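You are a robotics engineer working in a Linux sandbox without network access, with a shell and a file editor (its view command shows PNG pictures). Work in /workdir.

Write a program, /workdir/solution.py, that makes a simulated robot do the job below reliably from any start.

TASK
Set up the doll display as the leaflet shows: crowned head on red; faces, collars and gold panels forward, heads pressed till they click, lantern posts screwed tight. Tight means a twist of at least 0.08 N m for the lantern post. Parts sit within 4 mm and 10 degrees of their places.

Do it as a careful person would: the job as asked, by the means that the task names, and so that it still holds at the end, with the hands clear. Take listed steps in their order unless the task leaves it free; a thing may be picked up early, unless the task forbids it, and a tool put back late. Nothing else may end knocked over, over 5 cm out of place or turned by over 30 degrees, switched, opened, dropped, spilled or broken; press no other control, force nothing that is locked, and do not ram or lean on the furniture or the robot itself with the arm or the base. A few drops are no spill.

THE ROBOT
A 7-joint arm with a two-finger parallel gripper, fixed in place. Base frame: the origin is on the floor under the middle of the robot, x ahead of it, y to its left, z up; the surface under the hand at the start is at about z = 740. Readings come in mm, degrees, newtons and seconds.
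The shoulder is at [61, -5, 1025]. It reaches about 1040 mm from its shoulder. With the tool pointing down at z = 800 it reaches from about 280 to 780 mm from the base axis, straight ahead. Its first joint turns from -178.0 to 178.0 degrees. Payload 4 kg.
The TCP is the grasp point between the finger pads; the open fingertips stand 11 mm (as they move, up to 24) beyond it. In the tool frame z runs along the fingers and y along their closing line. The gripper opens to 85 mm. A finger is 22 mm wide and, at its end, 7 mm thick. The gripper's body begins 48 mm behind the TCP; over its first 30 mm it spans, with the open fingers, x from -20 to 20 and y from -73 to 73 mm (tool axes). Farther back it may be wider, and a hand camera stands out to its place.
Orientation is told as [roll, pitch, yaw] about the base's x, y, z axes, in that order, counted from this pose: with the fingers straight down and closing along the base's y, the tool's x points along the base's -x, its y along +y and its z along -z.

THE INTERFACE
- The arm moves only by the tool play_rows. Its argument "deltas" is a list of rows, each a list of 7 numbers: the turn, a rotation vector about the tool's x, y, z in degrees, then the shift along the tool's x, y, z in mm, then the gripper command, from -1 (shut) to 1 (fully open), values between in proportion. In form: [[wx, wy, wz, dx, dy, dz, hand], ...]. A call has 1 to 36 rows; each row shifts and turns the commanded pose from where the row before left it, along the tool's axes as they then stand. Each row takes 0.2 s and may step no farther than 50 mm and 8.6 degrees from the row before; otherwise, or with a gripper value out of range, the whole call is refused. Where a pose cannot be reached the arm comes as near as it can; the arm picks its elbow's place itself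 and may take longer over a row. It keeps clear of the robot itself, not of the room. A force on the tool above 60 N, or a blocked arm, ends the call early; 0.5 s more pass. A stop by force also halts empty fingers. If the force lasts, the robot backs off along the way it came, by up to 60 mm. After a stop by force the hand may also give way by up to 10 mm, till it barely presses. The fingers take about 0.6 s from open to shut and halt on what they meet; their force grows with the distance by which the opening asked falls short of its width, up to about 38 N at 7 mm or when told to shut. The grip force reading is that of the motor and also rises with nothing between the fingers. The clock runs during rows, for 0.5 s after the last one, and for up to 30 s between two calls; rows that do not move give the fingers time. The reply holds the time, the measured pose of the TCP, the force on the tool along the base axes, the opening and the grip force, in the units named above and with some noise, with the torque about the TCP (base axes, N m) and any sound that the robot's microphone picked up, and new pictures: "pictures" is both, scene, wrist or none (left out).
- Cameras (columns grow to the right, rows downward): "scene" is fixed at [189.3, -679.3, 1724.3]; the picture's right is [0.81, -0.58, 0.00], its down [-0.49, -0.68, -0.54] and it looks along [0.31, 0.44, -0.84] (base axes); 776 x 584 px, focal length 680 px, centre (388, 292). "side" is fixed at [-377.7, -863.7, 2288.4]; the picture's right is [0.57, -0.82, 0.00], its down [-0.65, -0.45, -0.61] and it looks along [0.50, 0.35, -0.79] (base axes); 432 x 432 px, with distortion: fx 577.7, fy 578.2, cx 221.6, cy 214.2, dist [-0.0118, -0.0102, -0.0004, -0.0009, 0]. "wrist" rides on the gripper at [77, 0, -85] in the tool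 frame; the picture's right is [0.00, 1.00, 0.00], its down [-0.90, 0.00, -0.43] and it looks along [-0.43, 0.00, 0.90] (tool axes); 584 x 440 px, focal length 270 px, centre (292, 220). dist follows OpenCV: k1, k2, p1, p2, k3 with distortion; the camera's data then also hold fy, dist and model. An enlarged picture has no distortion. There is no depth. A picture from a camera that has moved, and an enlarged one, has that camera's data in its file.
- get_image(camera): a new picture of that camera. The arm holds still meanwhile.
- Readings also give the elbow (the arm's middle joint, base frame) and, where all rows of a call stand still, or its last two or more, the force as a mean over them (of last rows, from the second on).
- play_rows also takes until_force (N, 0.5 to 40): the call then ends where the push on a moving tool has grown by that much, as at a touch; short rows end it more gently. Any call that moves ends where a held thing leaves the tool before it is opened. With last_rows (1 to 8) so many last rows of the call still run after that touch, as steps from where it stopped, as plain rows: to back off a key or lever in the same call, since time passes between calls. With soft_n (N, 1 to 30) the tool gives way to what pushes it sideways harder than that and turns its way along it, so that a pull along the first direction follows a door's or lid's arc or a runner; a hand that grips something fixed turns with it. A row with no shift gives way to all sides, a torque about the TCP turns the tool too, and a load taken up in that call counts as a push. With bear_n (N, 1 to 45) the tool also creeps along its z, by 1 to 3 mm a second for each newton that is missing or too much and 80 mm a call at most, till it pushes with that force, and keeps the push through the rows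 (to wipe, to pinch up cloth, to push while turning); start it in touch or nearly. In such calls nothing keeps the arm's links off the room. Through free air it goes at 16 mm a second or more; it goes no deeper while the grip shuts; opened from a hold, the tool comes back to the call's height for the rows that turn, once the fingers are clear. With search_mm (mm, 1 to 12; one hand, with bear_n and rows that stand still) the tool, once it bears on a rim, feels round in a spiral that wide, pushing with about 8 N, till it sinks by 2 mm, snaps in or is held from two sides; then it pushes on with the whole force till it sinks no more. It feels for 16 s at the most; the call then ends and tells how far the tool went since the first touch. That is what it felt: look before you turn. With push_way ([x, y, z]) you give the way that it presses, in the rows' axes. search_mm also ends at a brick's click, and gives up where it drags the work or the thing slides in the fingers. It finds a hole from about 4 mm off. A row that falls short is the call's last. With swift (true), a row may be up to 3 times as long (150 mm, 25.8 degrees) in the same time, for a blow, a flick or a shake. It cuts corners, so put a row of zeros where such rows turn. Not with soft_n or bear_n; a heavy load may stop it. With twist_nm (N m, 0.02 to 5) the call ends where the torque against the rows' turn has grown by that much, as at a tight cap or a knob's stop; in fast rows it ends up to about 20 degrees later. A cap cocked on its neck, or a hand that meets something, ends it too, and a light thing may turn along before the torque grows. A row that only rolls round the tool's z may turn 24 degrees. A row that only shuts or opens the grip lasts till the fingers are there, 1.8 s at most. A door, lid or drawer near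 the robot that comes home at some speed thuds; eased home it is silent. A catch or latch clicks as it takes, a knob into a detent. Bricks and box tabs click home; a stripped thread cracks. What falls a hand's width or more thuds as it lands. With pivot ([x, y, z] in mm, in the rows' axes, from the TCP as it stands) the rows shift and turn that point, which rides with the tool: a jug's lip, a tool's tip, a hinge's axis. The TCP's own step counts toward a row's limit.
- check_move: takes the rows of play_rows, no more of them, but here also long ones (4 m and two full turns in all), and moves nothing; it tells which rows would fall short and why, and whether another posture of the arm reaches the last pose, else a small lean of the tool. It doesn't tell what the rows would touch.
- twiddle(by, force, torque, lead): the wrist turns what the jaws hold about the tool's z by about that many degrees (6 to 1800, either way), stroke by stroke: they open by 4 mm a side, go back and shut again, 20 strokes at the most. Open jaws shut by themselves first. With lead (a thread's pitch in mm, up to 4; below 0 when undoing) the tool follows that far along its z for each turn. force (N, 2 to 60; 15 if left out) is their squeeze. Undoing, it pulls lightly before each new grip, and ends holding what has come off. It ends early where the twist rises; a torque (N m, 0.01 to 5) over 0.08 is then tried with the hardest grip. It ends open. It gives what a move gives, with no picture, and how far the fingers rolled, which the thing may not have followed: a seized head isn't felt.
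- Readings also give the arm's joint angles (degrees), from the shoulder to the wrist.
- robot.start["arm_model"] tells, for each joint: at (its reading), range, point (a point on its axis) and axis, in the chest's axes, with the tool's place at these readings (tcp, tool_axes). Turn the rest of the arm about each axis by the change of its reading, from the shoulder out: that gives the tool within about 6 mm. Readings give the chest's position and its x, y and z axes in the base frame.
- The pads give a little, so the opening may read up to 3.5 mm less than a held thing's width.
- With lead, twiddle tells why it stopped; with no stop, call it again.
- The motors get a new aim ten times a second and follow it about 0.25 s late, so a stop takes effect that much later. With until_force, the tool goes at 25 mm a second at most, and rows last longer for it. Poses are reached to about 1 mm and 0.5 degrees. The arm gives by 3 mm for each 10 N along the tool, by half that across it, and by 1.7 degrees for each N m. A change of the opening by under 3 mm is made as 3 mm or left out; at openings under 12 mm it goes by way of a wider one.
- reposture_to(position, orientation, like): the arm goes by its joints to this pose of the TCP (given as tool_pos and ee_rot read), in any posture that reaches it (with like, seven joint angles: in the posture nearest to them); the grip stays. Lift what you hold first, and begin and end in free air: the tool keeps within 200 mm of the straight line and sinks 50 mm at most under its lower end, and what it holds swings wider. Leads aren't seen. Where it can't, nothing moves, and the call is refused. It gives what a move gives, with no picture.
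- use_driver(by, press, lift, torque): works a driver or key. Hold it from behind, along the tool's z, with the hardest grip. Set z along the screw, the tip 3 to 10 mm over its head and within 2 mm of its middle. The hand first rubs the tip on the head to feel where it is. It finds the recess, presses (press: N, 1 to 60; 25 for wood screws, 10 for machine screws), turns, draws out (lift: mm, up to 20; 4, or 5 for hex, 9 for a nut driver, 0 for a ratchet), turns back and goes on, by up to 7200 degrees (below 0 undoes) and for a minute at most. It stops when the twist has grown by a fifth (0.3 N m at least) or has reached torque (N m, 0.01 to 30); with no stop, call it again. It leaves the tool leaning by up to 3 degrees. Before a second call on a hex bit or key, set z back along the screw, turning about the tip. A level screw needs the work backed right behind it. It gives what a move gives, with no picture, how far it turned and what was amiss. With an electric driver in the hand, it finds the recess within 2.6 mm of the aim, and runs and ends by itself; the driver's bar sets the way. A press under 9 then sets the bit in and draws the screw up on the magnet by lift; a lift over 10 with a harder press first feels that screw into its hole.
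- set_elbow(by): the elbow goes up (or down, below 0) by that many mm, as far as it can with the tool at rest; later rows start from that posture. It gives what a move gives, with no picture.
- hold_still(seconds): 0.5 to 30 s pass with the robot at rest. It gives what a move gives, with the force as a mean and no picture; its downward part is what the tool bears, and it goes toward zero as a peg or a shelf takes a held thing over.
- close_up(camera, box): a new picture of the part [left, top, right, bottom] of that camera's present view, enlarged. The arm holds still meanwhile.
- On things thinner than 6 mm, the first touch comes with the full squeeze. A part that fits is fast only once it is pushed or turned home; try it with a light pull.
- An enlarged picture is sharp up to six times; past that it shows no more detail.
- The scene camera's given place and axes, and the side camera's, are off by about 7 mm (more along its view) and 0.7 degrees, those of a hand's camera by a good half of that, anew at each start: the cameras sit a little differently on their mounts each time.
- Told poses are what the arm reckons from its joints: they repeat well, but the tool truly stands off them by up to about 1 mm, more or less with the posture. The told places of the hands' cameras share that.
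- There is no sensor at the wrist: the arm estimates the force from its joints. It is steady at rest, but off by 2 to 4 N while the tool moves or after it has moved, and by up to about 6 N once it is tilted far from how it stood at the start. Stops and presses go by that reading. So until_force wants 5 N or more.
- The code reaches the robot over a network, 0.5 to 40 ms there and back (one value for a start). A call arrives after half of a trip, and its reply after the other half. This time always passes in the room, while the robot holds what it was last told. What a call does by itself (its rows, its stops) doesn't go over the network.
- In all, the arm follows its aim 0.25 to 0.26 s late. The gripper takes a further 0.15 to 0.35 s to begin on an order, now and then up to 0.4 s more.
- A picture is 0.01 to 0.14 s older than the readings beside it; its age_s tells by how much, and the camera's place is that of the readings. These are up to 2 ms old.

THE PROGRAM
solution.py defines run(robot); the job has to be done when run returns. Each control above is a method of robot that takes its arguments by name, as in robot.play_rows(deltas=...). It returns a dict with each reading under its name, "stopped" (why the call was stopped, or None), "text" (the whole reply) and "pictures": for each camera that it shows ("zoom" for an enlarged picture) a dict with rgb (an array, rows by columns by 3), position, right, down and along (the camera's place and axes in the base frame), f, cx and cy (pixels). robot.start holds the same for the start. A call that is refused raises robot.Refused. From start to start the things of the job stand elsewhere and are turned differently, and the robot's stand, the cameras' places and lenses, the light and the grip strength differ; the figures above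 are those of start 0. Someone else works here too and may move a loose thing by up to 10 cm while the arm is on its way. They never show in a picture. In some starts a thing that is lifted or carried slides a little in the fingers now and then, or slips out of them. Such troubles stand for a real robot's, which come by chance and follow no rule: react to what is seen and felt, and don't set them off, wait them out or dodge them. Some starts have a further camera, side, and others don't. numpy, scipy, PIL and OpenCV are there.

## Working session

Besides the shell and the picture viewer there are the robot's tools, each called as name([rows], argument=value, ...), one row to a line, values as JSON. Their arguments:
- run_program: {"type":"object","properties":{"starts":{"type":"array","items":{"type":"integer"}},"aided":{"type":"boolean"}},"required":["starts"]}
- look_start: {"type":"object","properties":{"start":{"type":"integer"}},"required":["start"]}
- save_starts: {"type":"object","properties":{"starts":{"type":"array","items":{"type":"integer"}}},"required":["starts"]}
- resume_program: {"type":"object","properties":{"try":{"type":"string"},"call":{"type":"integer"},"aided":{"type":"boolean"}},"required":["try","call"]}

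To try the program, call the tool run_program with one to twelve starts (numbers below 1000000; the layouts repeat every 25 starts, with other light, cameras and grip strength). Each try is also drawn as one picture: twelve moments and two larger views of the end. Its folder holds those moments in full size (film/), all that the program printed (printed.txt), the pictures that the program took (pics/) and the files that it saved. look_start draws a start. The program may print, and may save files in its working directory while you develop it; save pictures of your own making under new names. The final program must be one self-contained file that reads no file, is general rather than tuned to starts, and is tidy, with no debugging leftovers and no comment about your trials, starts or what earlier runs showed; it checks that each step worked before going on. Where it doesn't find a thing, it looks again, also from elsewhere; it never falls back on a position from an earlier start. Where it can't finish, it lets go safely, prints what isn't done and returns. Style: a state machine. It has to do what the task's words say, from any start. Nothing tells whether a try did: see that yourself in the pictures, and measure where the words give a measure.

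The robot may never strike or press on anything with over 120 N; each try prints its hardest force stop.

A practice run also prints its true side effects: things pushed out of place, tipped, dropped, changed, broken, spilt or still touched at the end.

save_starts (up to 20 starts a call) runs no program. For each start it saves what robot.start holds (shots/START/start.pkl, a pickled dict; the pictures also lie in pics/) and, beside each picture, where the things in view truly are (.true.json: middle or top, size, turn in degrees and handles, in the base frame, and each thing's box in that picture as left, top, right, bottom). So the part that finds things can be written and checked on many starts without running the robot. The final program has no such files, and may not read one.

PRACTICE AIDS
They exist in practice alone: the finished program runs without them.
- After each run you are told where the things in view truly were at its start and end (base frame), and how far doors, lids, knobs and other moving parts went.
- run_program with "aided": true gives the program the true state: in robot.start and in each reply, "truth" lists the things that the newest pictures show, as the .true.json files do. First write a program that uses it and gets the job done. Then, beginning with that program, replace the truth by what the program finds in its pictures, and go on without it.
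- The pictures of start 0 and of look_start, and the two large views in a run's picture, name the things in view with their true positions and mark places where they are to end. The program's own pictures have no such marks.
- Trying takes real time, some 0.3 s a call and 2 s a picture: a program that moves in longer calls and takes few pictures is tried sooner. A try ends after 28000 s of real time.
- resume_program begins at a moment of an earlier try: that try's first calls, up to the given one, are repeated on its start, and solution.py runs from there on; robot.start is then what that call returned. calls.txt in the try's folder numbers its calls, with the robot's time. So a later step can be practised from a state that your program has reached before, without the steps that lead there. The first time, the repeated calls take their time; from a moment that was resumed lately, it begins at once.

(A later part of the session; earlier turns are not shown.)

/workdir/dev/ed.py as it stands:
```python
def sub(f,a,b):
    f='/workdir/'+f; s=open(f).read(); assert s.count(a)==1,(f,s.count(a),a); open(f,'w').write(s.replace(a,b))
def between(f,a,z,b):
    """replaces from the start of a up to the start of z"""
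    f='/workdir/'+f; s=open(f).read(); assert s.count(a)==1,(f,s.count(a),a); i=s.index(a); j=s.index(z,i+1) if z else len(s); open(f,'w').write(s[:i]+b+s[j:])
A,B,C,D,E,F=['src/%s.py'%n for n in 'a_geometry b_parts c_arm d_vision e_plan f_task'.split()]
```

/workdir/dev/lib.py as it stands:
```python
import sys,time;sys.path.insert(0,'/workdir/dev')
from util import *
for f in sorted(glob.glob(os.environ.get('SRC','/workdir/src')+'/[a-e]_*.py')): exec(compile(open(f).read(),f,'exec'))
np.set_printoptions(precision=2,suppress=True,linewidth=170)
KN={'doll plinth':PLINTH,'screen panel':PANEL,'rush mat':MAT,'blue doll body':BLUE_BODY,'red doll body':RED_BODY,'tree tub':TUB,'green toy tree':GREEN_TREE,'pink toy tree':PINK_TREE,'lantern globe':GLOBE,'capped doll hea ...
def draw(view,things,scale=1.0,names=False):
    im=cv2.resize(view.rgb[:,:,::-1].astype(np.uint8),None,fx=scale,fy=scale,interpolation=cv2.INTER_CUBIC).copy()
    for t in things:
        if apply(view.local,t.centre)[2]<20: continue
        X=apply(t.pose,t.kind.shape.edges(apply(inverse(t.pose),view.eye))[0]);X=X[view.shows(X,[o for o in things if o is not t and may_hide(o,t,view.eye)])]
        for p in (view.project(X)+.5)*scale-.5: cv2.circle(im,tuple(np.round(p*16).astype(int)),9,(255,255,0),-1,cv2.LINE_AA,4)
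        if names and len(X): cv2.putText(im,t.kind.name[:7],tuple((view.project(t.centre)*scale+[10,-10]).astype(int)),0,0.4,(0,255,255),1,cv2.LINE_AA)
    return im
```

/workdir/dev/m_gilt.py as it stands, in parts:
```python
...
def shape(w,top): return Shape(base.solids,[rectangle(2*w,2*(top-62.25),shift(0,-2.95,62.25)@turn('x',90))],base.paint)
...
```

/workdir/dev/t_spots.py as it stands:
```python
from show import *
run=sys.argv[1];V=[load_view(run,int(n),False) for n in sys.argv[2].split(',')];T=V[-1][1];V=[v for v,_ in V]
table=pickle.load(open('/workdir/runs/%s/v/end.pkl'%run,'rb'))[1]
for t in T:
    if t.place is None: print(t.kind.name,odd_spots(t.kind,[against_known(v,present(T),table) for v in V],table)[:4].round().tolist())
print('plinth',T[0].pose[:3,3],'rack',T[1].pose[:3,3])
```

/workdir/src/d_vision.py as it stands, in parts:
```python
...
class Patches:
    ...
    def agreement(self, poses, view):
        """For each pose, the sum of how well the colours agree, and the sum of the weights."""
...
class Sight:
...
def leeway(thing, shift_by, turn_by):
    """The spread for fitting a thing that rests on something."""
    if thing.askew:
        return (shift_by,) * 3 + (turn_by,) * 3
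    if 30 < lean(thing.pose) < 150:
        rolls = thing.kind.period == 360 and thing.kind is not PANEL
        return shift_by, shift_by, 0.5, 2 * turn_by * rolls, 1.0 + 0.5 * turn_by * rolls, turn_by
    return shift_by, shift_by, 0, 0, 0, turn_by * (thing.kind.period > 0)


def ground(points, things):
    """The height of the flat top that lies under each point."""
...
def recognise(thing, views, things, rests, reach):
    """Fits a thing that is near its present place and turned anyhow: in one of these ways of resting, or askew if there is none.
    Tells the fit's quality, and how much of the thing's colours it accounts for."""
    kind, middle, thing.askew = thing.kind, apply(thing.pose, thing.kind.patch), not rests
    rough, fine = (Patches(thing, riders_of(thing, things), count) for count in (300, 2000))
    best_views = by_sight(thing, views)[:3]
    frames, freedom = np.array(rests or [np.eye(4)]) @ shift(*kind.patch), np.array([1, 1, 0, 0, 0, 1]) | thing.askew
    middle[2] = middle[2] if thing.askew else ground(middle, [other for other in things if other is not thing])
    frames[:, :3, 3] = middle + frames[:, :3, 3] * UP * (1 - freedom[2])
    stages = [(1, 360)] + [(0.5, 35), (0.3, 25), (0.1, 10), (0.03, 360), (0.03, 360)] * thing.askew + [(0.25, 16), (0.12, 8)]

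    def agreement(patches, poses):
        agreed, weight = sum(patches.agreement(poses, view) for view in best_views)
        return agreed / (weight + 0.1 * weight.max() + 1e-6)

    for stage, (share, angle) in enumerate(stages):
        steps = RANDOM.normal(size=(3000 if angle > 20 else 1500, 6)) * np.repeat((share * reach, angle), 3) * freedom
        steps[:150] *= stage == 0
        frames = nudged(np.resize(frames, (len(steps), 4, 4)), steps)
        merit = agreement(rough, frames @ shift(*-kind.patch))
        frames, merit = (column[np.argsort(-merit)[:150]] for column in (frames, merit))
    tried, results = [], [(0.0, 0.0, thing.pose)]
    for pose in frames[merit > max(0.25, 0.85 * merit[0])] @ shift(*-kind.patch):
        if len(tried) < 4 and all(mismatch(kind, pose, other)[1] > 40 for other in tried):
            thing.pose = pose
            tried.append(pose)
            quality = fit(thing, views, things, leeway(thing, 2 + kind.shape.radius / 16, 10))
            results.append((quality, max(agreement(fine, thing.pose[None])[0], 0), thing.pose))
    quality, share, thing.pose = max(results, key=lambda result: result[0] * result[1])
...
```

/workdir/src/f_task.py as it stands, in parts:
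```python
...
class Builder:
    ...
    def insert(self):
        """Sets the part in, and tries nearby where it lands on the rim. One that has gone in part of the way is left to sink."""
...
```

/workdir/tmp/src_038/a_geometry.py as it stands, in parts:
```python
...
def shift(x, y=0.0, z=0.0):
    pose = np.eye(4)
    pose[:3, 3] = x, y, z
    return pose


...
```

View /tmp/s.png

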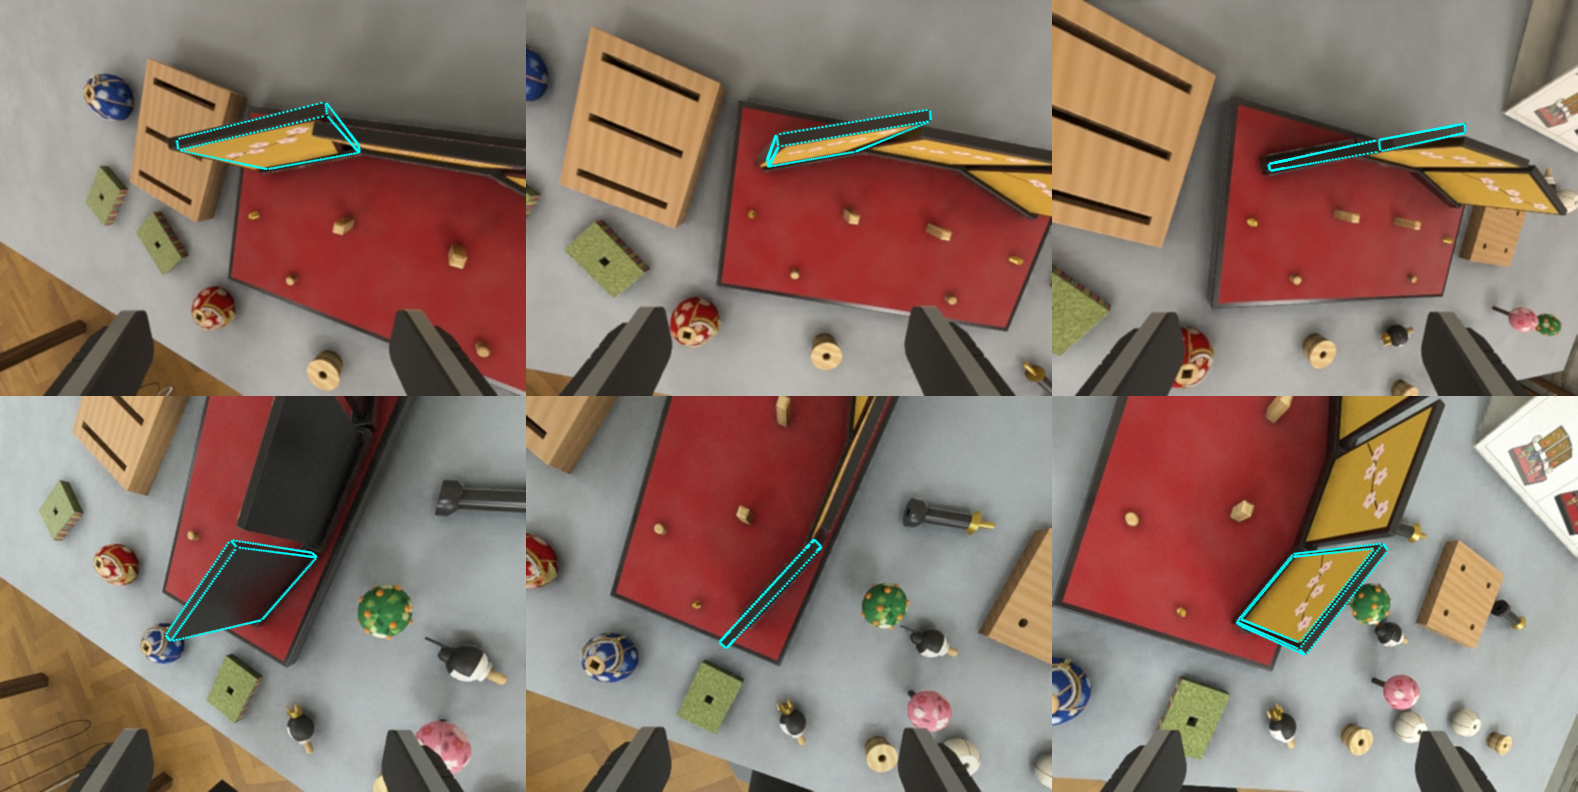

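```bash
cd /workdir; grep -n "INJECT drop \[" -A30 runs/039_start507/log.txt | grep -v "play_\|set_e" | cut -c1-130 | head -20; ls runs/039_start507/v | grep -E "^01[2-6]" | tr '\n' ' '
```

```text
98: 118   182   INJECT drop [ 520.7  165.5 1058.4]
100- 120   187   !! Trouble('it slipped out of the fingers') 
101- 120   187 == recover screen panel
103- 121   188 == search screen panel
105- 128   195   fit_slotted screen panel q=0.07 view [124, 126, 128] moved [-0.3  0.5 -0.   0.5  0.6  0.1]
106- 128   195   fit_slotted screen panel q=0.0 view [124, 126, 128] moved [ 0.  0.  0.  0. -0.  0.]
107- 128   195   fit_slotted screen panel q=0.09 view [124, 126, 128] moved [ 1.7  0.6 -5.7  5.4 -4.6 -0.5]
108- 128   195   fit_slotted screen panel q=0.0 view [124, 126, 128] moved [-0.  0.  0.  0. -0.  0.]
109- 128   195   fit_slotted screen panel q=0.33 view [124, 126, 128] moved [-0.8  0.1 -0.   0.  -0.1 -0.6]
110- 128   195   fit_slotted screen panel q=0.3 view [124, 126, 128] moved [-1.4  0.2 -0.   0.1  0.4 -0.4]
111- 179   250   fit_slotted screen panel q=0.0 view [124, 126, 128] moved [ 0.  0.  0. -0. -0.  0.]
112- 179   250   fit_slotted screen panel q=0.03 view [124, 126, 128] moved [-0.1  4.3 -0.2 11.2 -0.5  0.1]
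113- 179   250   fit_slotted screen panel q=0.07 view [124, 126, 128] moved [ -0.4 -13.   -2.4   0.4  -2.8   0. ]
114- 179   250   fit_slotted screen panel q=0.08 view [124, 126, 128] moved [  1.2 -13.9  -2.4  -2.2  -5.1   0.2]
115- 179   250   fit_slotted screen panel q=0.16 view [124, 126, 128] moved [ 2.2 -2.5 -6.4  4.1 -3.6  0.4]
116- 179   250   fit_slotted screen panel q=0.18 view [124, 126, 128] moved [ 2.3  2.  -4.6  6.4 -3.9  0.6]
118- 207   288   lost ['screen panel'] askew [] cpu 26.6 mount [ 1.6 -1.9 -1.9  0.1 -0.  -0.1]
119- 207   288 == choose 
120- 207   288   !! Trouble('it or the plinth was not found') 
121- 207   288 == recover screen panel
0124.pkl 0126.pkl 0128.pkl 0130.pkl 0131.pkl 0133.pkl 0134.pkl 0136.pkl 0137.pkl 0139.pkl 0140.pkl 0142.pkl 0143.pkl 0145.pkl 0146.pkl 0148.pkl 0149.pkl 0151.pkl 0152.pkl 0154.pkl 0155.pkl 0157.pkl 0159.pkl 0161.pkl 0163.pkl 0165.pkl 0167.pkl 0169.pkl 
```

```bash
cd /workdir/dev; python t_spots.py 039_start507 124,126,128;  python t_odd.py 039_start507:124,126,128 039_start507:131,134,137 2>&1 | grep -v "^ *File\|Trace"| head -20; python show.py 039_start507 3 0.9 124 126 128 131 134 137
```

```text
screen panel [[592.0, 152.0, 782.0], [600.0, -84.0, 754.0], [800.0, -364.0, 794.0], [832.0, -36.0, 810.0]]
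plinth [645.43 106.99 764.  ] rack [640.64 331.01 740.  ]
   screen panel [592. 152. 782.] 0 q 0.62 sh 0.39 [610. 125. 759.] lean 163 ov 0.59
039_start507 [('screen panel', False)] cpu 4.4
   screen panel [592. 148. 782.] 0 q 0.63 sh 0.48 [607. 128. 760.] lean 160 ov 0.57
039_start507 [('screen panel', False)] cpu 5.0
    cv2.imwrite('/tmp/s.png',tile(ims,6))
                             ~~~~^^^^^^^
    h=max(i.shape[0] for i in ims);w=max(i.shape[1] for i in ims);rows=-(-len(ims)//cols)
ValueError: max() iterable argument is empty
```

View /tmp/s.png

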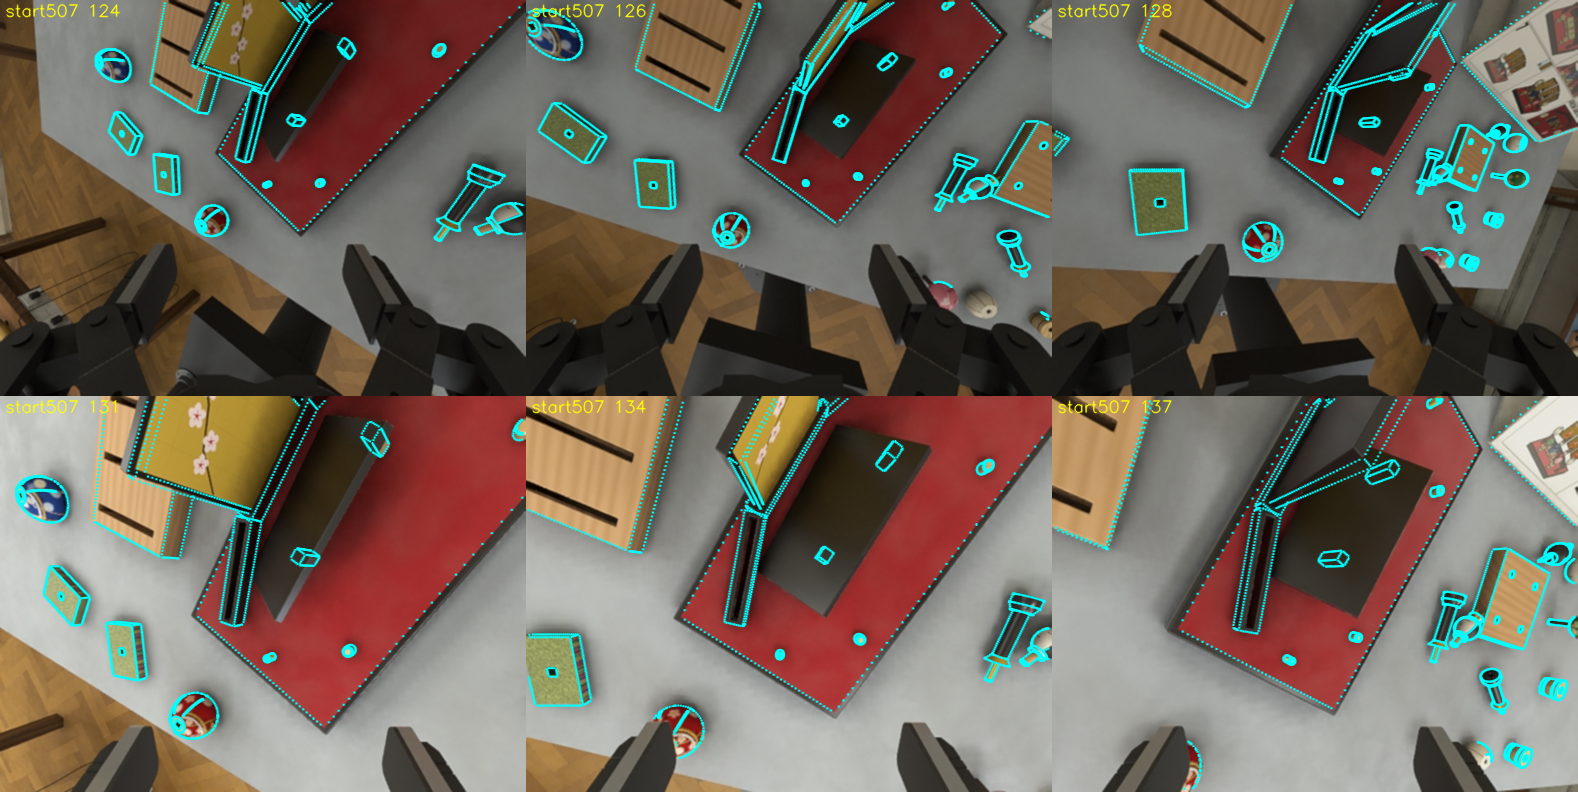

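```bash
cd /workdir; cat > /tmp/e.py <<'E'
import sys;sys.path.insert(0,'dev')
from ed import *
sub(D,'''    middle[2] = middle[2] if thing.askew else ground(middle, [other for other in things if other is not thing])
''','''    others, hull = [other for other in things if other is not thing], kind.shape.hull - kind.patch
    middle[2] = middle[2] if thing.askew else ground(middle, others)
''')
sub(D,'''        merit = agreement(rough, frames @ shift(*-kind.patch))
''','''        if thing.askew:
            corners = hull @ frames[:, :3, :3].transpose(0, 2, 1) + frames[:, None, :3, 3]
            frames[:, 2, 3] += np.maximum(ground(corners, others) - corners[..., 2] - 2, 0).max(axis=1)
        merit = agreement(rough, frames @ shift(*-kind.patch))
''')
E
python /tmp/e.py; cd dev; sed -i 's/^    cv2.imwrite(.\/tmp\/s.png.,tile(ims,6))/    ims and cv2.imwrite("\/tmp\/s.png",tile(ims,6))/' t_odd.py;  python t_odd.py 039_start507:124,126,128 039_start507:131,134,137 039_start514:89,91,93 039_start521:49,51,53 038_start238:598,600,602 039_start513:167,170,173
```

```text
   screen panel [592. 152. 782.] 0 q 0.55 sh 0.32 [633. 131. 793.] lean 90 ov 0.00
039_start507 [('screen panel', (array([633.1, 130.8, 792.8]), 90, True))] cpu 5.1
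   screen panel [592. 148. 782.] 0 q 0.60 sh 0.39 [633. 131. 792.] lean 90 ov 0.00
039_start507 [('screen panel', (array([633. , 130.9, 792.4]), 90, True))] cpu 5.6
   screen panel [612. 304. 794.] 0 q 0.59 sh 0.43 [613. 319. 824.] lean 149 ov 0.00
039_start514 [('screen panel', (array([612.7, 318.5, 824.1]), 149, True))] cpu 5.8
   screen panel [596. 280. 790.] 0 q 0.64 sh 0.47 [592. 288. 823.] lean 155 ov 0.00
039_start521 [('screen panel', (array([592.4, 288.4, 823.1]), 155, True))] cpu 6.0
038_start238 [('screen panel', False)] cpu 5.8
   screen panel [664. 136. 802.] 1 q 0.46 sh 0.43 [676. 115. 826.] lean 0 ov 0.00
   screen panel [664. 136. 802.] 0 q 0.60 sh 0.50 [668. 123. 832.] lean 167 ov 0.00
039_start513 [('screen panel', (array([667.5, 123.4, 832.2]), 167, True))] cpu 5.8
```

```bash
cd /workdir; wc -l src/*; cat src/f_task.py
```

```text
   271 src/a_geometry.py
   316 src/b_parts.py
   152 src/c_arm.py
   635 src/d_vision.py
   353 src/e_plan.py
   704 src/f_task.py
  2431 total


# ---------------------------------------------------------------------------- the job

TOUCH = 7.0             # the force, in N, that counts as a touch
TIGHT = 0.08            # the twist, in N m, at which a post counts as tight
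THREAD = 1700.0         # the turn in which a post goes down its stud
MOST_TROUBLES = 9       # with one part, before the job is given up
MOST_STATES = 90        # likewise
MOST_FUMBLES = 3        # troubles in one grasp, before the part is set down and taken anew
# Where a part that has missed its holder is tried next: along the camera's view, and across it.
POKES = ((0, 0), (1.8, 0), (-1.8, 0), (0, 1.6), (0, -1.6), (3.6, 0), (-3.6, 0), (1.8, 1.8), (-1.8, -1.8), (1.8, -1.8), (-1.8, 1.8))
SLOT_POKES = (0, 0.9, -0.9, 1.8, -1.8, 2.7, -2.7)


@dataclass(eq=False)
class Job:
    kind: Kind
    seat: np.ndarray
    part: Thing = None
    placed: bool = False
    done: bool = False
    clicked: bool = False
    turned: float = 0
    troubles: int = 0
    fumbles: int = 0
    states: int = 0

    @property
    def proud(self):
        """How far the part still stands above its seat."""
        return self.kind.proud * (max(0.0, 1 - self.turned / THREAD) if self.kind is POST else not self.clicked)


class Builder:
    """The state machine. Each state is a method that returns the next one."""

    def __init__(self, robot):
        self.arm = Arm(robot)
        self.camera = Camera(self.arm)
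        self.plinth, self.rack, self.block = Thing(PLINTH), Thing(RACK), Thing(BLOCK)
        self.fixtures = [self.plinth, self.rack, self.block, Thing(LEAFLET)]
        self.jobs = [Job(kind, seat) for kind, seat in LEAFLET_ORDER]
        self.parts = [Thing(job.kind) for job in self.jobs if job.kind is not PANEL]
        self.parts += [Thing(PANEL, slot, self.rack) for slot in RACK_SLOTS]
        self.job = self.jobs[0]
        self.table = self.transfer = self.goal = None
        self.last_seen, self.doubted, self.inspected = {}, set(), set()
        self.set_up = False

    def run(self):
        state = self.survey
        while state and self.job.troubles <= MOST_TROUBLES and self.job.states <= MOST_STATES:
            self.job.states += 1
            try:
                state = state()
            except Exception as trouble:
                print(f"{self.job.kind.name}: {trouble}")
                self.job.troubles += 1
                self.job.fumbles += 1
                state = self.recover
        if state:
            self.give_up()
        self.report()

    # ------------------------------------------------------------------------ what is known

    @property
    def things(self):
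        return present(self.fixtures + self.parts)

    @property
    def others(self):
        return [thing for thing in self.things if thing is not self.job.part]

    @property
    def lost(self):
        return [thing for thing in self.fixtures + self.parts if thing.place is None]

    @property
    def holding(self):
        return self.job.part is not None and self.job.part.holder is self.arm

    @property
    def grasp_spent(self):
        return self.holding and self.job.fumbles >= MOST_FUMBLES

    def empty_seats(self, stand, seats, step):
        """Those of a stand's seats that hold nothing, each turned in steps of so many degrees."""
        filled = [apply(rider.place, rider.kind.shape.centre) for rider in riders_of(stand, self.things)]
        seats = [seat for seat in seats if all(np.linalg.norm((seat[:3, 3] - place)[:2]) > 25 for place in filled)]
        return [seat @ turn("z", yaw) for seat in seats for yaw in range(0, 360, step)]

    def lose(self, thing):
        self.last_seen[thing] = Thing(thing.kind, thing.pose)
        thing.place = thing.holder = None

    def check_hold(self):
        if self.holding and self.arm.gap < max(self.transfer.grip.width - 6, 3):
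            self.lose(self.job.part)
            raise Trouble("it slipped out of the fingers")

    def roadmap(self):
        if self.holding:
            return Roadmap(Obstacles(self.others), self.arm.gap, Thing(self.job.kind, self.job.part.place))
        return Roadmap(Obstacles(self.things), self.arm.opening)

    def travel(self, pose, opening=None):
        """Goes through free air to a pose; the fingers narrow as it sets out, or widen once it is there."""
        arm = self.arm
        if arm.wound > 110:
            self.unwind()
        arm.opening = min(arm.opening, opening or FULL_GAP)
        arrived = arm.follow(self.roadmap().route(arm.aim, pose), rest=1)
        self.check_hold()
        if not arrived:
            raise Trouble("the arm was stopped on its way")
        if opening and opening > arm.opening:
            arm.set_fingers(opening)
        arm.straighten()

    def unwind(self):
        """Takes the hand high, and the arm by its joints into its plain posture; the wrist is nearly straight there."""
        arm = self.arm
        home = tool_pose([np.clip(heading(arm.pose[:3, 3] - SHOULDER), -45, 75), 8, 92, 0, 25, 0])
        high = shift(*apply(home, (0, 0, -WRIST)) - apply(arm.aim, (0, 0, -WRIST))) @ arm.aim
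        for pose in (raised(arm.aim, 80), high, home):
            with contextlib.suppress(Trouble):
                arm.go(pose)
        if arm.pose[2, 3] < 1050:
            raise Trouble("the hand could not be raised")
        arm.reposture(posture(home))

    def view_from(self, poses):
        """A picture from the first of these poses that the arm can get to."""
        for pose in poses:
            if Obstacles(self.others).arm_room(pose, FULL_GAP) >= FREE:
                self.travel(pose, None if self.holding else FULL_GAP)
                return [self.camera.wide(self.things)]
        return []

    def look_round(self):
        """A picture from where the arm stands; the loose things that it shows to be gone count as lost."""
        view = self.camera.wide(self.things)
        for thing in self.things:
            if thing.holder is None and thing not in self.doubted and is_gone(thing, view, self.things):
                print(f"the {thing.kind.name} has been moved")
                self.doubted.add(thing)
                self.lose(thing)
        return view

    def refresh(self, stand, view):
        """Brings the pose of the plinth, the rack or the block up to date, if the view shows it."""
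        if stand and stand.known and sights(stand, [view], self.things, 1):
            if best_fit(stand, [view], self.things, [leeway(stand, 2, 1), leeway(stand, 30, 10)]) < FAIR:
                self.lose(stand)

    def find(self, views, usual, least=GOOD):
        """Looks in the views for what is lost: first for the large things, last for the dark ones.
        least is the quality that a part's fit must have."""
        def rank(thing):
            return 0 if thing is self.plinth else 1 if thing in self.fixtures else 2 + (thing.kind.colour == "black")

        rack_lost = not self.rack.known
        for order, group in itertools.groupby(sorted(self.lost, key=rank), key=rank):
            discover(list(group), views, self.fixtures + self.parts, self.table, usual, least if order > 1 else GOOD)
        if rack_lost and self.rack.known:
            spin(self.rack, views, self.things, 180)

    # ------------------------------------------------------------------------ finding things

    def survey(self):
        """Looks over the whole table, and calibrates the camera on the plinth."""
        self.unwind()
        views = [view for pose in survey_poses(-5.0 * self.job.troubles) for view in self.view_from([pose])]
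        self.table, self.plinth.place = table_outline(views), None
        discover([self.plinth], views, self.fixtures, self.table)
        if not self.plinth.known:
            raise Trouble("the plinth was not found")
        self.adjust_camera(views, 0)
        self.find(views, usual=True)
        for turn_by, tilts in ((-85, (10, 20, 30, 40)), (85, (10, 20, 30, 40)), (0, (35, 20))):
            views += self.view_from(viewpoints(self.plinth.pose[:3, 3], 290, turn_by, tilts))
        self.adjust_camera(views, 3)
        self.find(views, usual=True)
        self.set_up = True
        self.jobs[-3:] = sorted(self.jobs[-3:], key=lambda job: job.seat[0, 3] * apply(inverse(self.plinth.pose), SHOULDER)[0])
        return self.search if self.lost else self.choose

    def adjust_camera(self, views, least):
        self.camera.mount, self.plinth.pose = calibrate(self.plinth, views, least)
        for view in views:
            view.set_mount(self.camera.mount)

    def search(self):
        """Looks for lost things where they were last, then all over the table."""
        places = [seen.centre * [1, 1, 0] + TABLE_Z * UP for seen in self.last_seen.values()]
        nearby = [poses for place in places for poses in three_sides(place, 360)]
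        views = []
        for stations in (nearby, [[pose] for pose in survey_poses(12 - 3 * self.job.troubles)]):
            if self.lost and stations:
                views += [view for poses in stations for view in self.view_from(poses)]
                self.look_in_rack(views)
                missing = [part for part in self.parts if part.place is None]
                self.find(views, usual=False, least=SURE)
                for part in missing:
                    self.look_closer(part, views)
        self.last_seen.clear()
        return self.choose

    def look_in_rack(self, views):
        """Finds the lost panels that have dropped back into the rack."""
        for panel in [part for part in self.lost if part.kind is PANEL and self.rack.known]:
            guesses = [Thing(PANEL, seat, self.rack) for seat in self.empty_seats(self.rack, RACK_SLOTS, 180)]
            qualities = [fit_slotted(guess, views, self.things) for guess in guesses]
            if max(qualities, default=0) > SURE:
                panel.holder, panel.place = self.rack, guesses[np.argmax(qualities)].place

    def look_closer(self, part, views):
        """Finds how a part lies in enlarged pictures: of the spot where the views show it, or else of the likeliest ones.
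        A panel that hides its blossoms is taken to have fallen over the shortest way."""
        shown, part.place = copy.copy(part), None
        odd_views = [against_known(view, self.things, self.table) for view in views]
        for spot in [shown.centre] if shown.known else odd_spots(part.kind, odd_views, self.table)[:3]:
            guess = Thing(part.kind, shift(*spot - part.kind.shape.centre))
            closes = [self.camera.zoom(view, guess, (1 if shown.known else 1.5) * part.kind.shape.radius)
                      for poses in three_sides(spot, 270) for view in self.view_from(poses)]
            if len(closes) > 1:
                discover([part], closes, self.fixtures + self.parts, self.table, usual=False)
            if part.known:
                if part.kind is PANEL:
                    spin(part, closes, self.things, 180)
                    before = self.last_seen.get(part, part).pose
                    part.pose = min(part.pose, upended(part), key=lambda pose: mismatch(PANEL, pose, before)[1])
                pinpoint(part, closes, self.things)
                return
        part.place, part.askew = shown.place, shown.askew

    # ------------------------------------------------------------------------ taking a part

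    def choose(self):
        """Takes up the leaflet's next part; of several like ones, the farthest."""
        job = next((job for job in self.jobs if not job.done), None)
        if job is None:
            return self.inspect
        self.job = job
        if job.part is None:
            taken = [other.part for other in self.jobs]
            job.part = max((part for part in self.parts if part.kind is job.kind and part not in taken),
                           key=lambda part: np.linalg.norm(part.centre - SHOULDER) if part.known else 0)
        if not (job.part.known and self.plinth.known):
            raise Trouble("it or the plinth was not found")
        return self.verify if job.placed else self.plan

    def stopovers(self):
        """Holders with poses where the part can be set down, to be taken anew."""
        part, kind = self.job.part, self.job.kind
        stand, seats = (self.rack, RACK_SLOTS) if kind is PANEL else (self.block, BLOCK_HOLES)
        if stand.known and kind in (*HEADS, *TREES, PANEL) and not self.grasp_spent:
            yield stand, [stand.pose @ seat for seat in self.empty_seats(stand, seats, 180 if kind is PANEL else 30)]
        places = free_spots(part, self.others, self.table)
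        for rest in sorted(kind.rests[:4], key=lean):
            if lean(rest) < 135:
                yield None, [shift(*place) @ turn("z", yaw) @ rest for place in places for yaw in range(0, 360, 30)]

    def plan(self):
        """Plans the part's way to its seat; failing that, to a stopover that leads there; failing that, just to a free spot."""
        job, part, kind, others = self.job, self.job.part, self.job.kind, self.others
        seats, held = alike(kind, self.plinth.pose @ job.seat), self.transfer.grip if self.holding else None

        def best(goals, least):
            return next(transfers(part, goals, others, held, least, job.troubles - 1), None)

        def options(least):
            if not self.grasp_spent:
                yield self.plinth, best(seats, least)
            onward = list(seats)
            for holder, poses in self.stopovers():
                untried = poses
                for _ in range(6):
                    if not untried or not (transfer := best(untried, least)):
                        break
                    if next(transfers(Thing(kind, transfer.goal), onward, others, least=least if kind is PANEL else NEAR), None):
                        yield holder, transfer
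                    untried = [pose for pose in untried if max(mismatch(kind, pose, transfer.goal)) > 40]
                onward += [pose for pose in poses if kind is PANEL and lean(pose) < 5]

        for least in (0.1,) if held else (NEAR, 0.1):
            for holder, transfer in options(least):
                if transfer:
                    self.transfer, self.goal = transfer, Thing(kind, transfer.goal)
                    self.goal.hand_over(holder)
                    return self.carry if held else self.approach
        if held:
            return self.put_down
        self.transfer, self.goal = plucking(part, others), None
        if self.transfer:
            return self.approach
        if kind is PANEL and part.holder is None and not part.askew and lean(part.pose) > 45:
            return self.drag
        if part.holder is None:
            self.lose(part)
        raise Trouble("there is no room to grasp it")

    def drag(self):
        """Sets the fingertips on a flat panel that cannot be grasped where it lies, and draws it over the table."""
< truncated lines 315-420 >
        change = np.abs(difference(self.tool_for(self.goal.pose), self.transfer.goal @ self.transfer.grasp))
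        if change[:3].max() > 6 or change[3:].max() > 7:
            return self.plan
        return self.slot_in if part.kind is PANEL and holder else self.insert

    def lower(self, home):
        """Lowers the part by touch. True if it comes within this height of its goal."""
        for force in (TOUCH, TOUCH, TOUCH + 5):
            self.arm.go(raised(self.arm.aim, -self.height() - 3), stride=2.5, until_force=force)
            self.check_hold()
            if self.height() < home or abs(self.height() - self.lead) < 1.2:
                break
        return self.height() < home

    def meets_nothing(self):
        """Whether a part that has been lowered goes on past its seat; if so, it is raised again."""
        if self.height() < -2.5 and self.goal.holder and self.arm.go(raised(self.arm.aim, -5), stride=2.5, until_force=TOUCH):
            print(f"{self.job.kind.name}: it met nothing where its seat is")
            self.arm.go(raised(self.arm.aim, APPROACH), stride=20)
            return True
        return False

    def wiggle(self):
        """Works a part that sticks half-way round and to and fro, as it pushes it on."""
        start, angles = self.job.part.pose, np.arange(60, 721, 60)
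        helix = [start @ shift(*apply(turn("z", angle), (1.4, 0, -angle / 160))) @ turn("z", 3 * np.sin(np.radians(angle / 2)))
                 for angle in angles]
        self.arm.follow([self.tool_for(pose) for pose in helix], until_force=2 * TOUCH)
        self.arm.go(self.tool_for(raised(start, self.job.part.pose[2, 3] - start[2, 3] + 1)))

    def insert(self):
        """Sets the part in, and tries nearby where it lands on the rim. One that has gone in part of the way is left to sink."""
        arm, kind, final = self.arm, self.job.kind, self.goal.holder is self.plinth
        along, home = self.goal.pose[:3, 3] - (arm.pose @ self.camera.mount)[:3, 3], kind.proud * final + 2.5
        arm.clicked = False
        for poke in POKES:
            goal = shift(*apply(turn("z", heading(along)), (*poke, 0))) @ self.goal.pose
            arm.settle(raised(self.tool_for(goal), self.lead + 3), stride=10, until_force=2 * TOUCH)
            if not self.lower(home) and self.height() < self.lead - 1.2:
                self.wiggle()
                self.lower(home)
            if self.meets_nothing():
                return self.put_down
            if self.height() < max(home, self.lead - 4.5) or self.goal.holder is None:
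                return self.press if kind in HEADS and final else self.release
            arm.go(raised(arm.aim, max(self.lead + 3 - self.height(), 3)), stride=10)
        raise Trouble("it did not go into its place")

    def slot_in(self):
        """Dips a corner of the leaning panel into its slot, slides it to the slot's end and rights it there.
        Held by its faces, the panel is slid on till it swivels in the fingers, and farther after each failure;
        that takes up any error in its swing."""
        arm, part, grip = self.arm, self.job.part, self.transfer.grip
        early, late = (min(5 * self.job.fumbles, 10), 3) if grip is BY_FACES else (0, 0)
        inward = 6 + 1.9 * early

        def swivelled(angle):
            return part.place @ shift(0, 0, grip.height) @ turn("y", angle) @ shift(0, 0, -grip.height)

        def tool(angle, inward, depth, across=0.0, swivel=0.0):
            side = np.sign(angle)
            edge = side * PANEL.shape.bounds[1, 0]
            rim = self.goal.pose @ shift(edge - side * inward, across, self.lead)
            return rim @ turn("y", angle) @ shift(-edge, 0, -depth) @ inverse(swivelled(side * swivel))

        def righting(angle, across=0.0):
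            depth, steepest = min(5, 0.7 * abs(angle)), angle + np.sign(angle) * early
            return [tool(angle, inward, depth, across)] + [
                tool(share * steepest, -1.3, depth, across, early + late * (1 - share)) for share in (1, 0.7, 0.4, 0.01)]

        def has_room(angle):
            obstacles = Obstacles(self.others)
            return self.is_free(tool(angle, inward, -9)) and self.is_free(tool(angle, -6, -7)) and all(
                np.isfinite(strain(pose)) and obstacles.arm_room(pose, arm.gap) > NEAR for pose in righting(angle))

        leans = (side * size for size in (15, 11, 8, 5) for side in sorted((1, -1), key=lambda side: awkwardness(tool(side * size, 6, 0))))
        angle = next(filter(has_room, leans), None)
        if angle is None:
            raise Trouble("there is no room to lean it")
        for across in SLOT_POKES:
            path = righting(angle, across)
            arm.settle(tool(angle, inward, -9, across), stride=10, until_force=2 * TOUCH)
            arm.go(path[0], stride=2.5, until_force=TOUCH)
            self.check_hold()
            if arm.pose[2, 3] > tool(angle, inward, -4)[2, 3]:
                self.job.fumbles += MOST_FUMBLES * (grip is BY_FACES)
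                break
            if arm.pose[2, 3] < path[0][2, 3] + 2:
                arm.follow(path[1:], stride=3, sweep=2)
                part.place = swivelled(np.sign(angle) * (early + late))
                if self.lower(2.5) or self.height() < self.lead - 6:
                    return self.put_down if self.meets_nothing() else self.release
                break
        arm.go(raised(arm.aim, HOVER + 5), stride=10)
        raise Trouble("it did not go into its place")

    def bear_down(self, forces):
        """Presses the head that the fingers hold till it clicks, with these forces in turn."""
        for force in forces:
            if not self.arm.clicked:
                self.arm.go(raised(self.arm.aim, -12), stride=1.5, until_force=force)
                self.arm.go(raised(self.arm.aim, 1.5))
        self.job.clicked = self.arm.clicked

    def press(self):
        self.bear_down((18, 24))
        return self.release

    def release(self):
        job, goal = self.job, self.goal
        job.placed, job.turned = goal.holder is self.plinth, 0
        job.part.holder, job.part.place = goal.holder, raised(goal.place, job.proud * job.placed)
        self.arm.set_fingers(self.transfer.gaps[1])
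        self.arm.go(raised(self.arm.aim, APPROACH), stride=20)
        return self.verify if job.placed else self.plan

    def put_down(self):
        """Lays the part on a free spot of the table, to look for it there."""
        arm, part = self.arm, self.job.part
        self.travel(raised(laying(part, arm.gap, free_spots(part, self.others, self.table)[0], self.others), 25))
        arm.go(raised(arm.aim, TABLE_Z + 1 - extent(arm.aim, hand_boxes(arm.gap))[0, 2]), stride=2.5, until_force=TOUCH)
        self.lose(part)
        arm.set_fingers(arm.gap + SLACK)
        arm.go(raised(arm.aim, APPROACH), stride=20)
        return self.search

    def is_seated(self, job, close):
        """Whether a job's part shows in its place, where a head may face any way; None if it does not show.
        If it is off its place, that is noted."""
        part, kind, period = job.part, job.kind, job.kind.period * (job.kind not in HEADS)
        if lean(part.pose) > 90:
            return False
        seat = self.plinth.pose @ raised(job.seat, job.proud)
        part.pose = matched(period * (kind not in BODIES), seat, part.pose)
        if kind is PANEL:
            quality = fit_slotted(part, [close], self.things)
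        else:
            quality = fit(part, [close], self.things, (1.5, 1.5, 2, 2, 2, 4 * (kind.period > 0)))
        if kind in HEADS:
            read_face(part, close, self.things)
        seat = matched(period, seat, part.pose)
        distance, angle = mismatch(kind, part.pose, seat)
        if quality >= FAIR and (distance > (5.5 if kind is PANEL else 3.5) or angle > 8):
            return False
        part.pose = seat
        return True if quality >= FAIR else None

    def verify(self):
        """Looks whether the part sits in its place: from where the hand is, and from the front if that leaves a doubt."""
        job, part, seated = self.job, self.job.part, None

        def judge(view):
            close = self.camera.zoom(view, part)
            if job.kind in BODIES + HEADS:
                spin(part, [close], self.things)
            return self.is_seated(job, close)

        if job.kind not in (*HEADS, PANEL) and not job.troubles:
            view = self.camera.wide(self.things)
            fit(self.plinth, [view], self.things, leeway(self.plinth, 2, 1))
            seated = judge(view)
        for distance, spins in ((250, (0, 60, -60, 120, -120)), (300, (30, -30, 90, -90))):
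            for view in () if seated else self.view_from(front_views(Thing(job.kind, job.seat, self.plinth), distance, spins)):
                self.refresh(self.plinth, view)
                if self.last_seen:
                    return self.search
                seated = judge(view)
        job.placed = bool(seated)
        if seated is None or not seated and job.troubles and job.kind is not PANEL:
            self.lose(part)
        if not seated:
            raise Trouble("it does not sit in its place")
        self.doubted.clear()
        if job.kind is POST:
            return self.screw
        if job.kind in HEADS and (not job.clicked or abs(twist_between(part.place, job.seat)) > 5.5):
            return self.adjust_head
        job.done = True
        return self.choose

    def adjust_head(self):
        """Takes a fresh grasp of a head in its body, turns it toward the front by as much as that allows, and presses it."""
        arm, job, head = self.arm, self.job, self.job.part
        amiss = twist_between(head.place, job.seat)
        goals = ([head.pose @ turn("z", np.clip(amiss, -most, most))] for most in (60, 30, 15))
        transfer = next((transfer for goal in goals for transfer in transfers(head, goal, self.others, variant=job.troubles)), None)
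        if transfer is None:
            raise Trouble("there is no room to grasp it in its place")
        self.travel(raised(head.pose @ transfer.grasp, APPROACH), transfer.gaps[0])
        self.refresh(self.plinth, self.look_round())
        if self.last_seen:
            return self.search
        self.reach_down(head.pose @ transfer.grasp)
        self.pinch(transfer.grip.width)
        head.pose = matched(0, head.pose, transfer.goal)
        arm.go(head.pose @ transfer.grasp, sweep=4)
        arm.clicked = job.clicked
        self.bear_down((18, 24, 30))
        arm.set_fingers(transfer.gaps[1])
        arm.go(raised(arm.aim, APPROACH), stride=20)
        if not job.clicked:
            raise Trouble("it did not click")
        return self.verify

    def screw(self):
        """Turns a post down by its cup, stroke by stroke, till it holds against the fingers."""
        arm, job, post, grip = self.arm, self.job, self.job.part, POST.grips[0]
        pitch, yaws = plan_strokes(post, self.others)
        grasp = grip.tool(yaws[0], pitch)
        self.travel(raised(post.pose @ grasp, APPROACH), grip.width + SLACK)
        self.refresh(self.plinth, self.look_round())
        if self.last_seen:
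            return self.search
        start = raised(post.pose @ grasp, POST.proud / 2 - job.proud)
        angles, sweep = (yaws[0] - yaws[1:], 8.4) if pitch else (yaws[0] - yaws[:0:-3][::-1], 23.0)

        def roll(angles, rest=0):
            """Turns the hand about the post, and tells the twist that it then feels."""
            if not arm.follow([arm.aim @ inverse(grasp) @ turn("z", angle) @ grasp for angle in angles], sweep=sweep, rest=rest):
                raise Trouble("the hand was stopped as it turned")
            return arm.twist(post.centre)

        def holds():
            """Compares the twist in a short stroke with that on the way back. Single readings scatter too much to tell."""
            held = np.mean([roll([-4], rest=2) for _ in range(7)])
            arm.set_fingers(grip.width + SLACK)
            return held - np.mean([roll([4], rest=2) for _ in range(7)]) > TIGHT

        self.reach_down(start)
        for _ in range(int(THREAD / angles[-1]) + 6):
            self.pinch(grip.width)
            if job.turned > THREAD:
                if holds():
                    post.place, job.done = job.seat, True
                    arm.go(raised(start, APPROACH), stride=20)
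                    return self.choose
                self.pinch(grip.width)
            roll(-angles)
            arm.set_fingers(grip.width + SLACK)
            roll(angles)
            arm.settle(start)
            job.turned += angles[-1]
        raise Trouble("it did not get tight")

    # ------------------------------------------------------------------------ troubles, and the end

    def recover(self):
        """Rises clear, and takes the job up again from what is known."""
        if not self.set_up:
            return self.survey
        self.check_hold()
        if not self.holding and self.arm.opening == 0:
            self.arm.set_fingers(self.arm.gap + SLACK)
        self.arm.straighten()
        if self.roadmap().room(self.arm.aim) < FREE and np.isfinite(strain(raised(self.arm.aim, 30))):
            self.arm.go(raised(self.arm.aim, 30), stride=15)
        if self.arm.wound > 45:
            self.unwind()
        needed = self.plinth.known and (self.job.part is None or self.job.part.known)
        return self.choose if needed and not self.last_seen else self.search

    def inspect(self):
        """Looks at the topmost parts of the finished display once more; one that is in doubt is verified anew."""
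        for view in self.view_from(front_views(self.plinth, 400, (0, 60, -60))):
            self.refresh(self.plinth, view)
            for job in self.jobs:
                if job.kind in (*HEADS, GLOBE, *TREES, PANEL) and job not in self.inspected and self.plinth.known:
                    self.inspected.add(job)
                    if not self.is_seated(job, self.camera.zoom(view, job.part)):
                        self.job, job.done = job, False
                        return self.verify
        return None

    def give_up(self):
        """Sets down what the hand holds, if need be right where it is, and withdraws."""
        arm = self.arm
        with contextlib.suppress(Trouble, arm.robot.Refused):
            if self.holding:
                self.put_down()
        with contextlib.suppress(Trouble, arm.robot.Refused):
            if self.holding:
                arm.go(raised(arm.aim, TABLE_Z - self.job.part.centre[2]), stride=4, until_force=TOUCH)
                arm.set_fingers(arm.gap + SLACK)
            arm.go(raised(arm.aim, 60), stride=20)

    def report(self):
        undone = [job.kind.name for job in self.jobs if not job.done]
        print("Not done: " + ", ".join(undone) if undone else "The display is set up.")


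def run(robot):
    Builder(robot).run()
```

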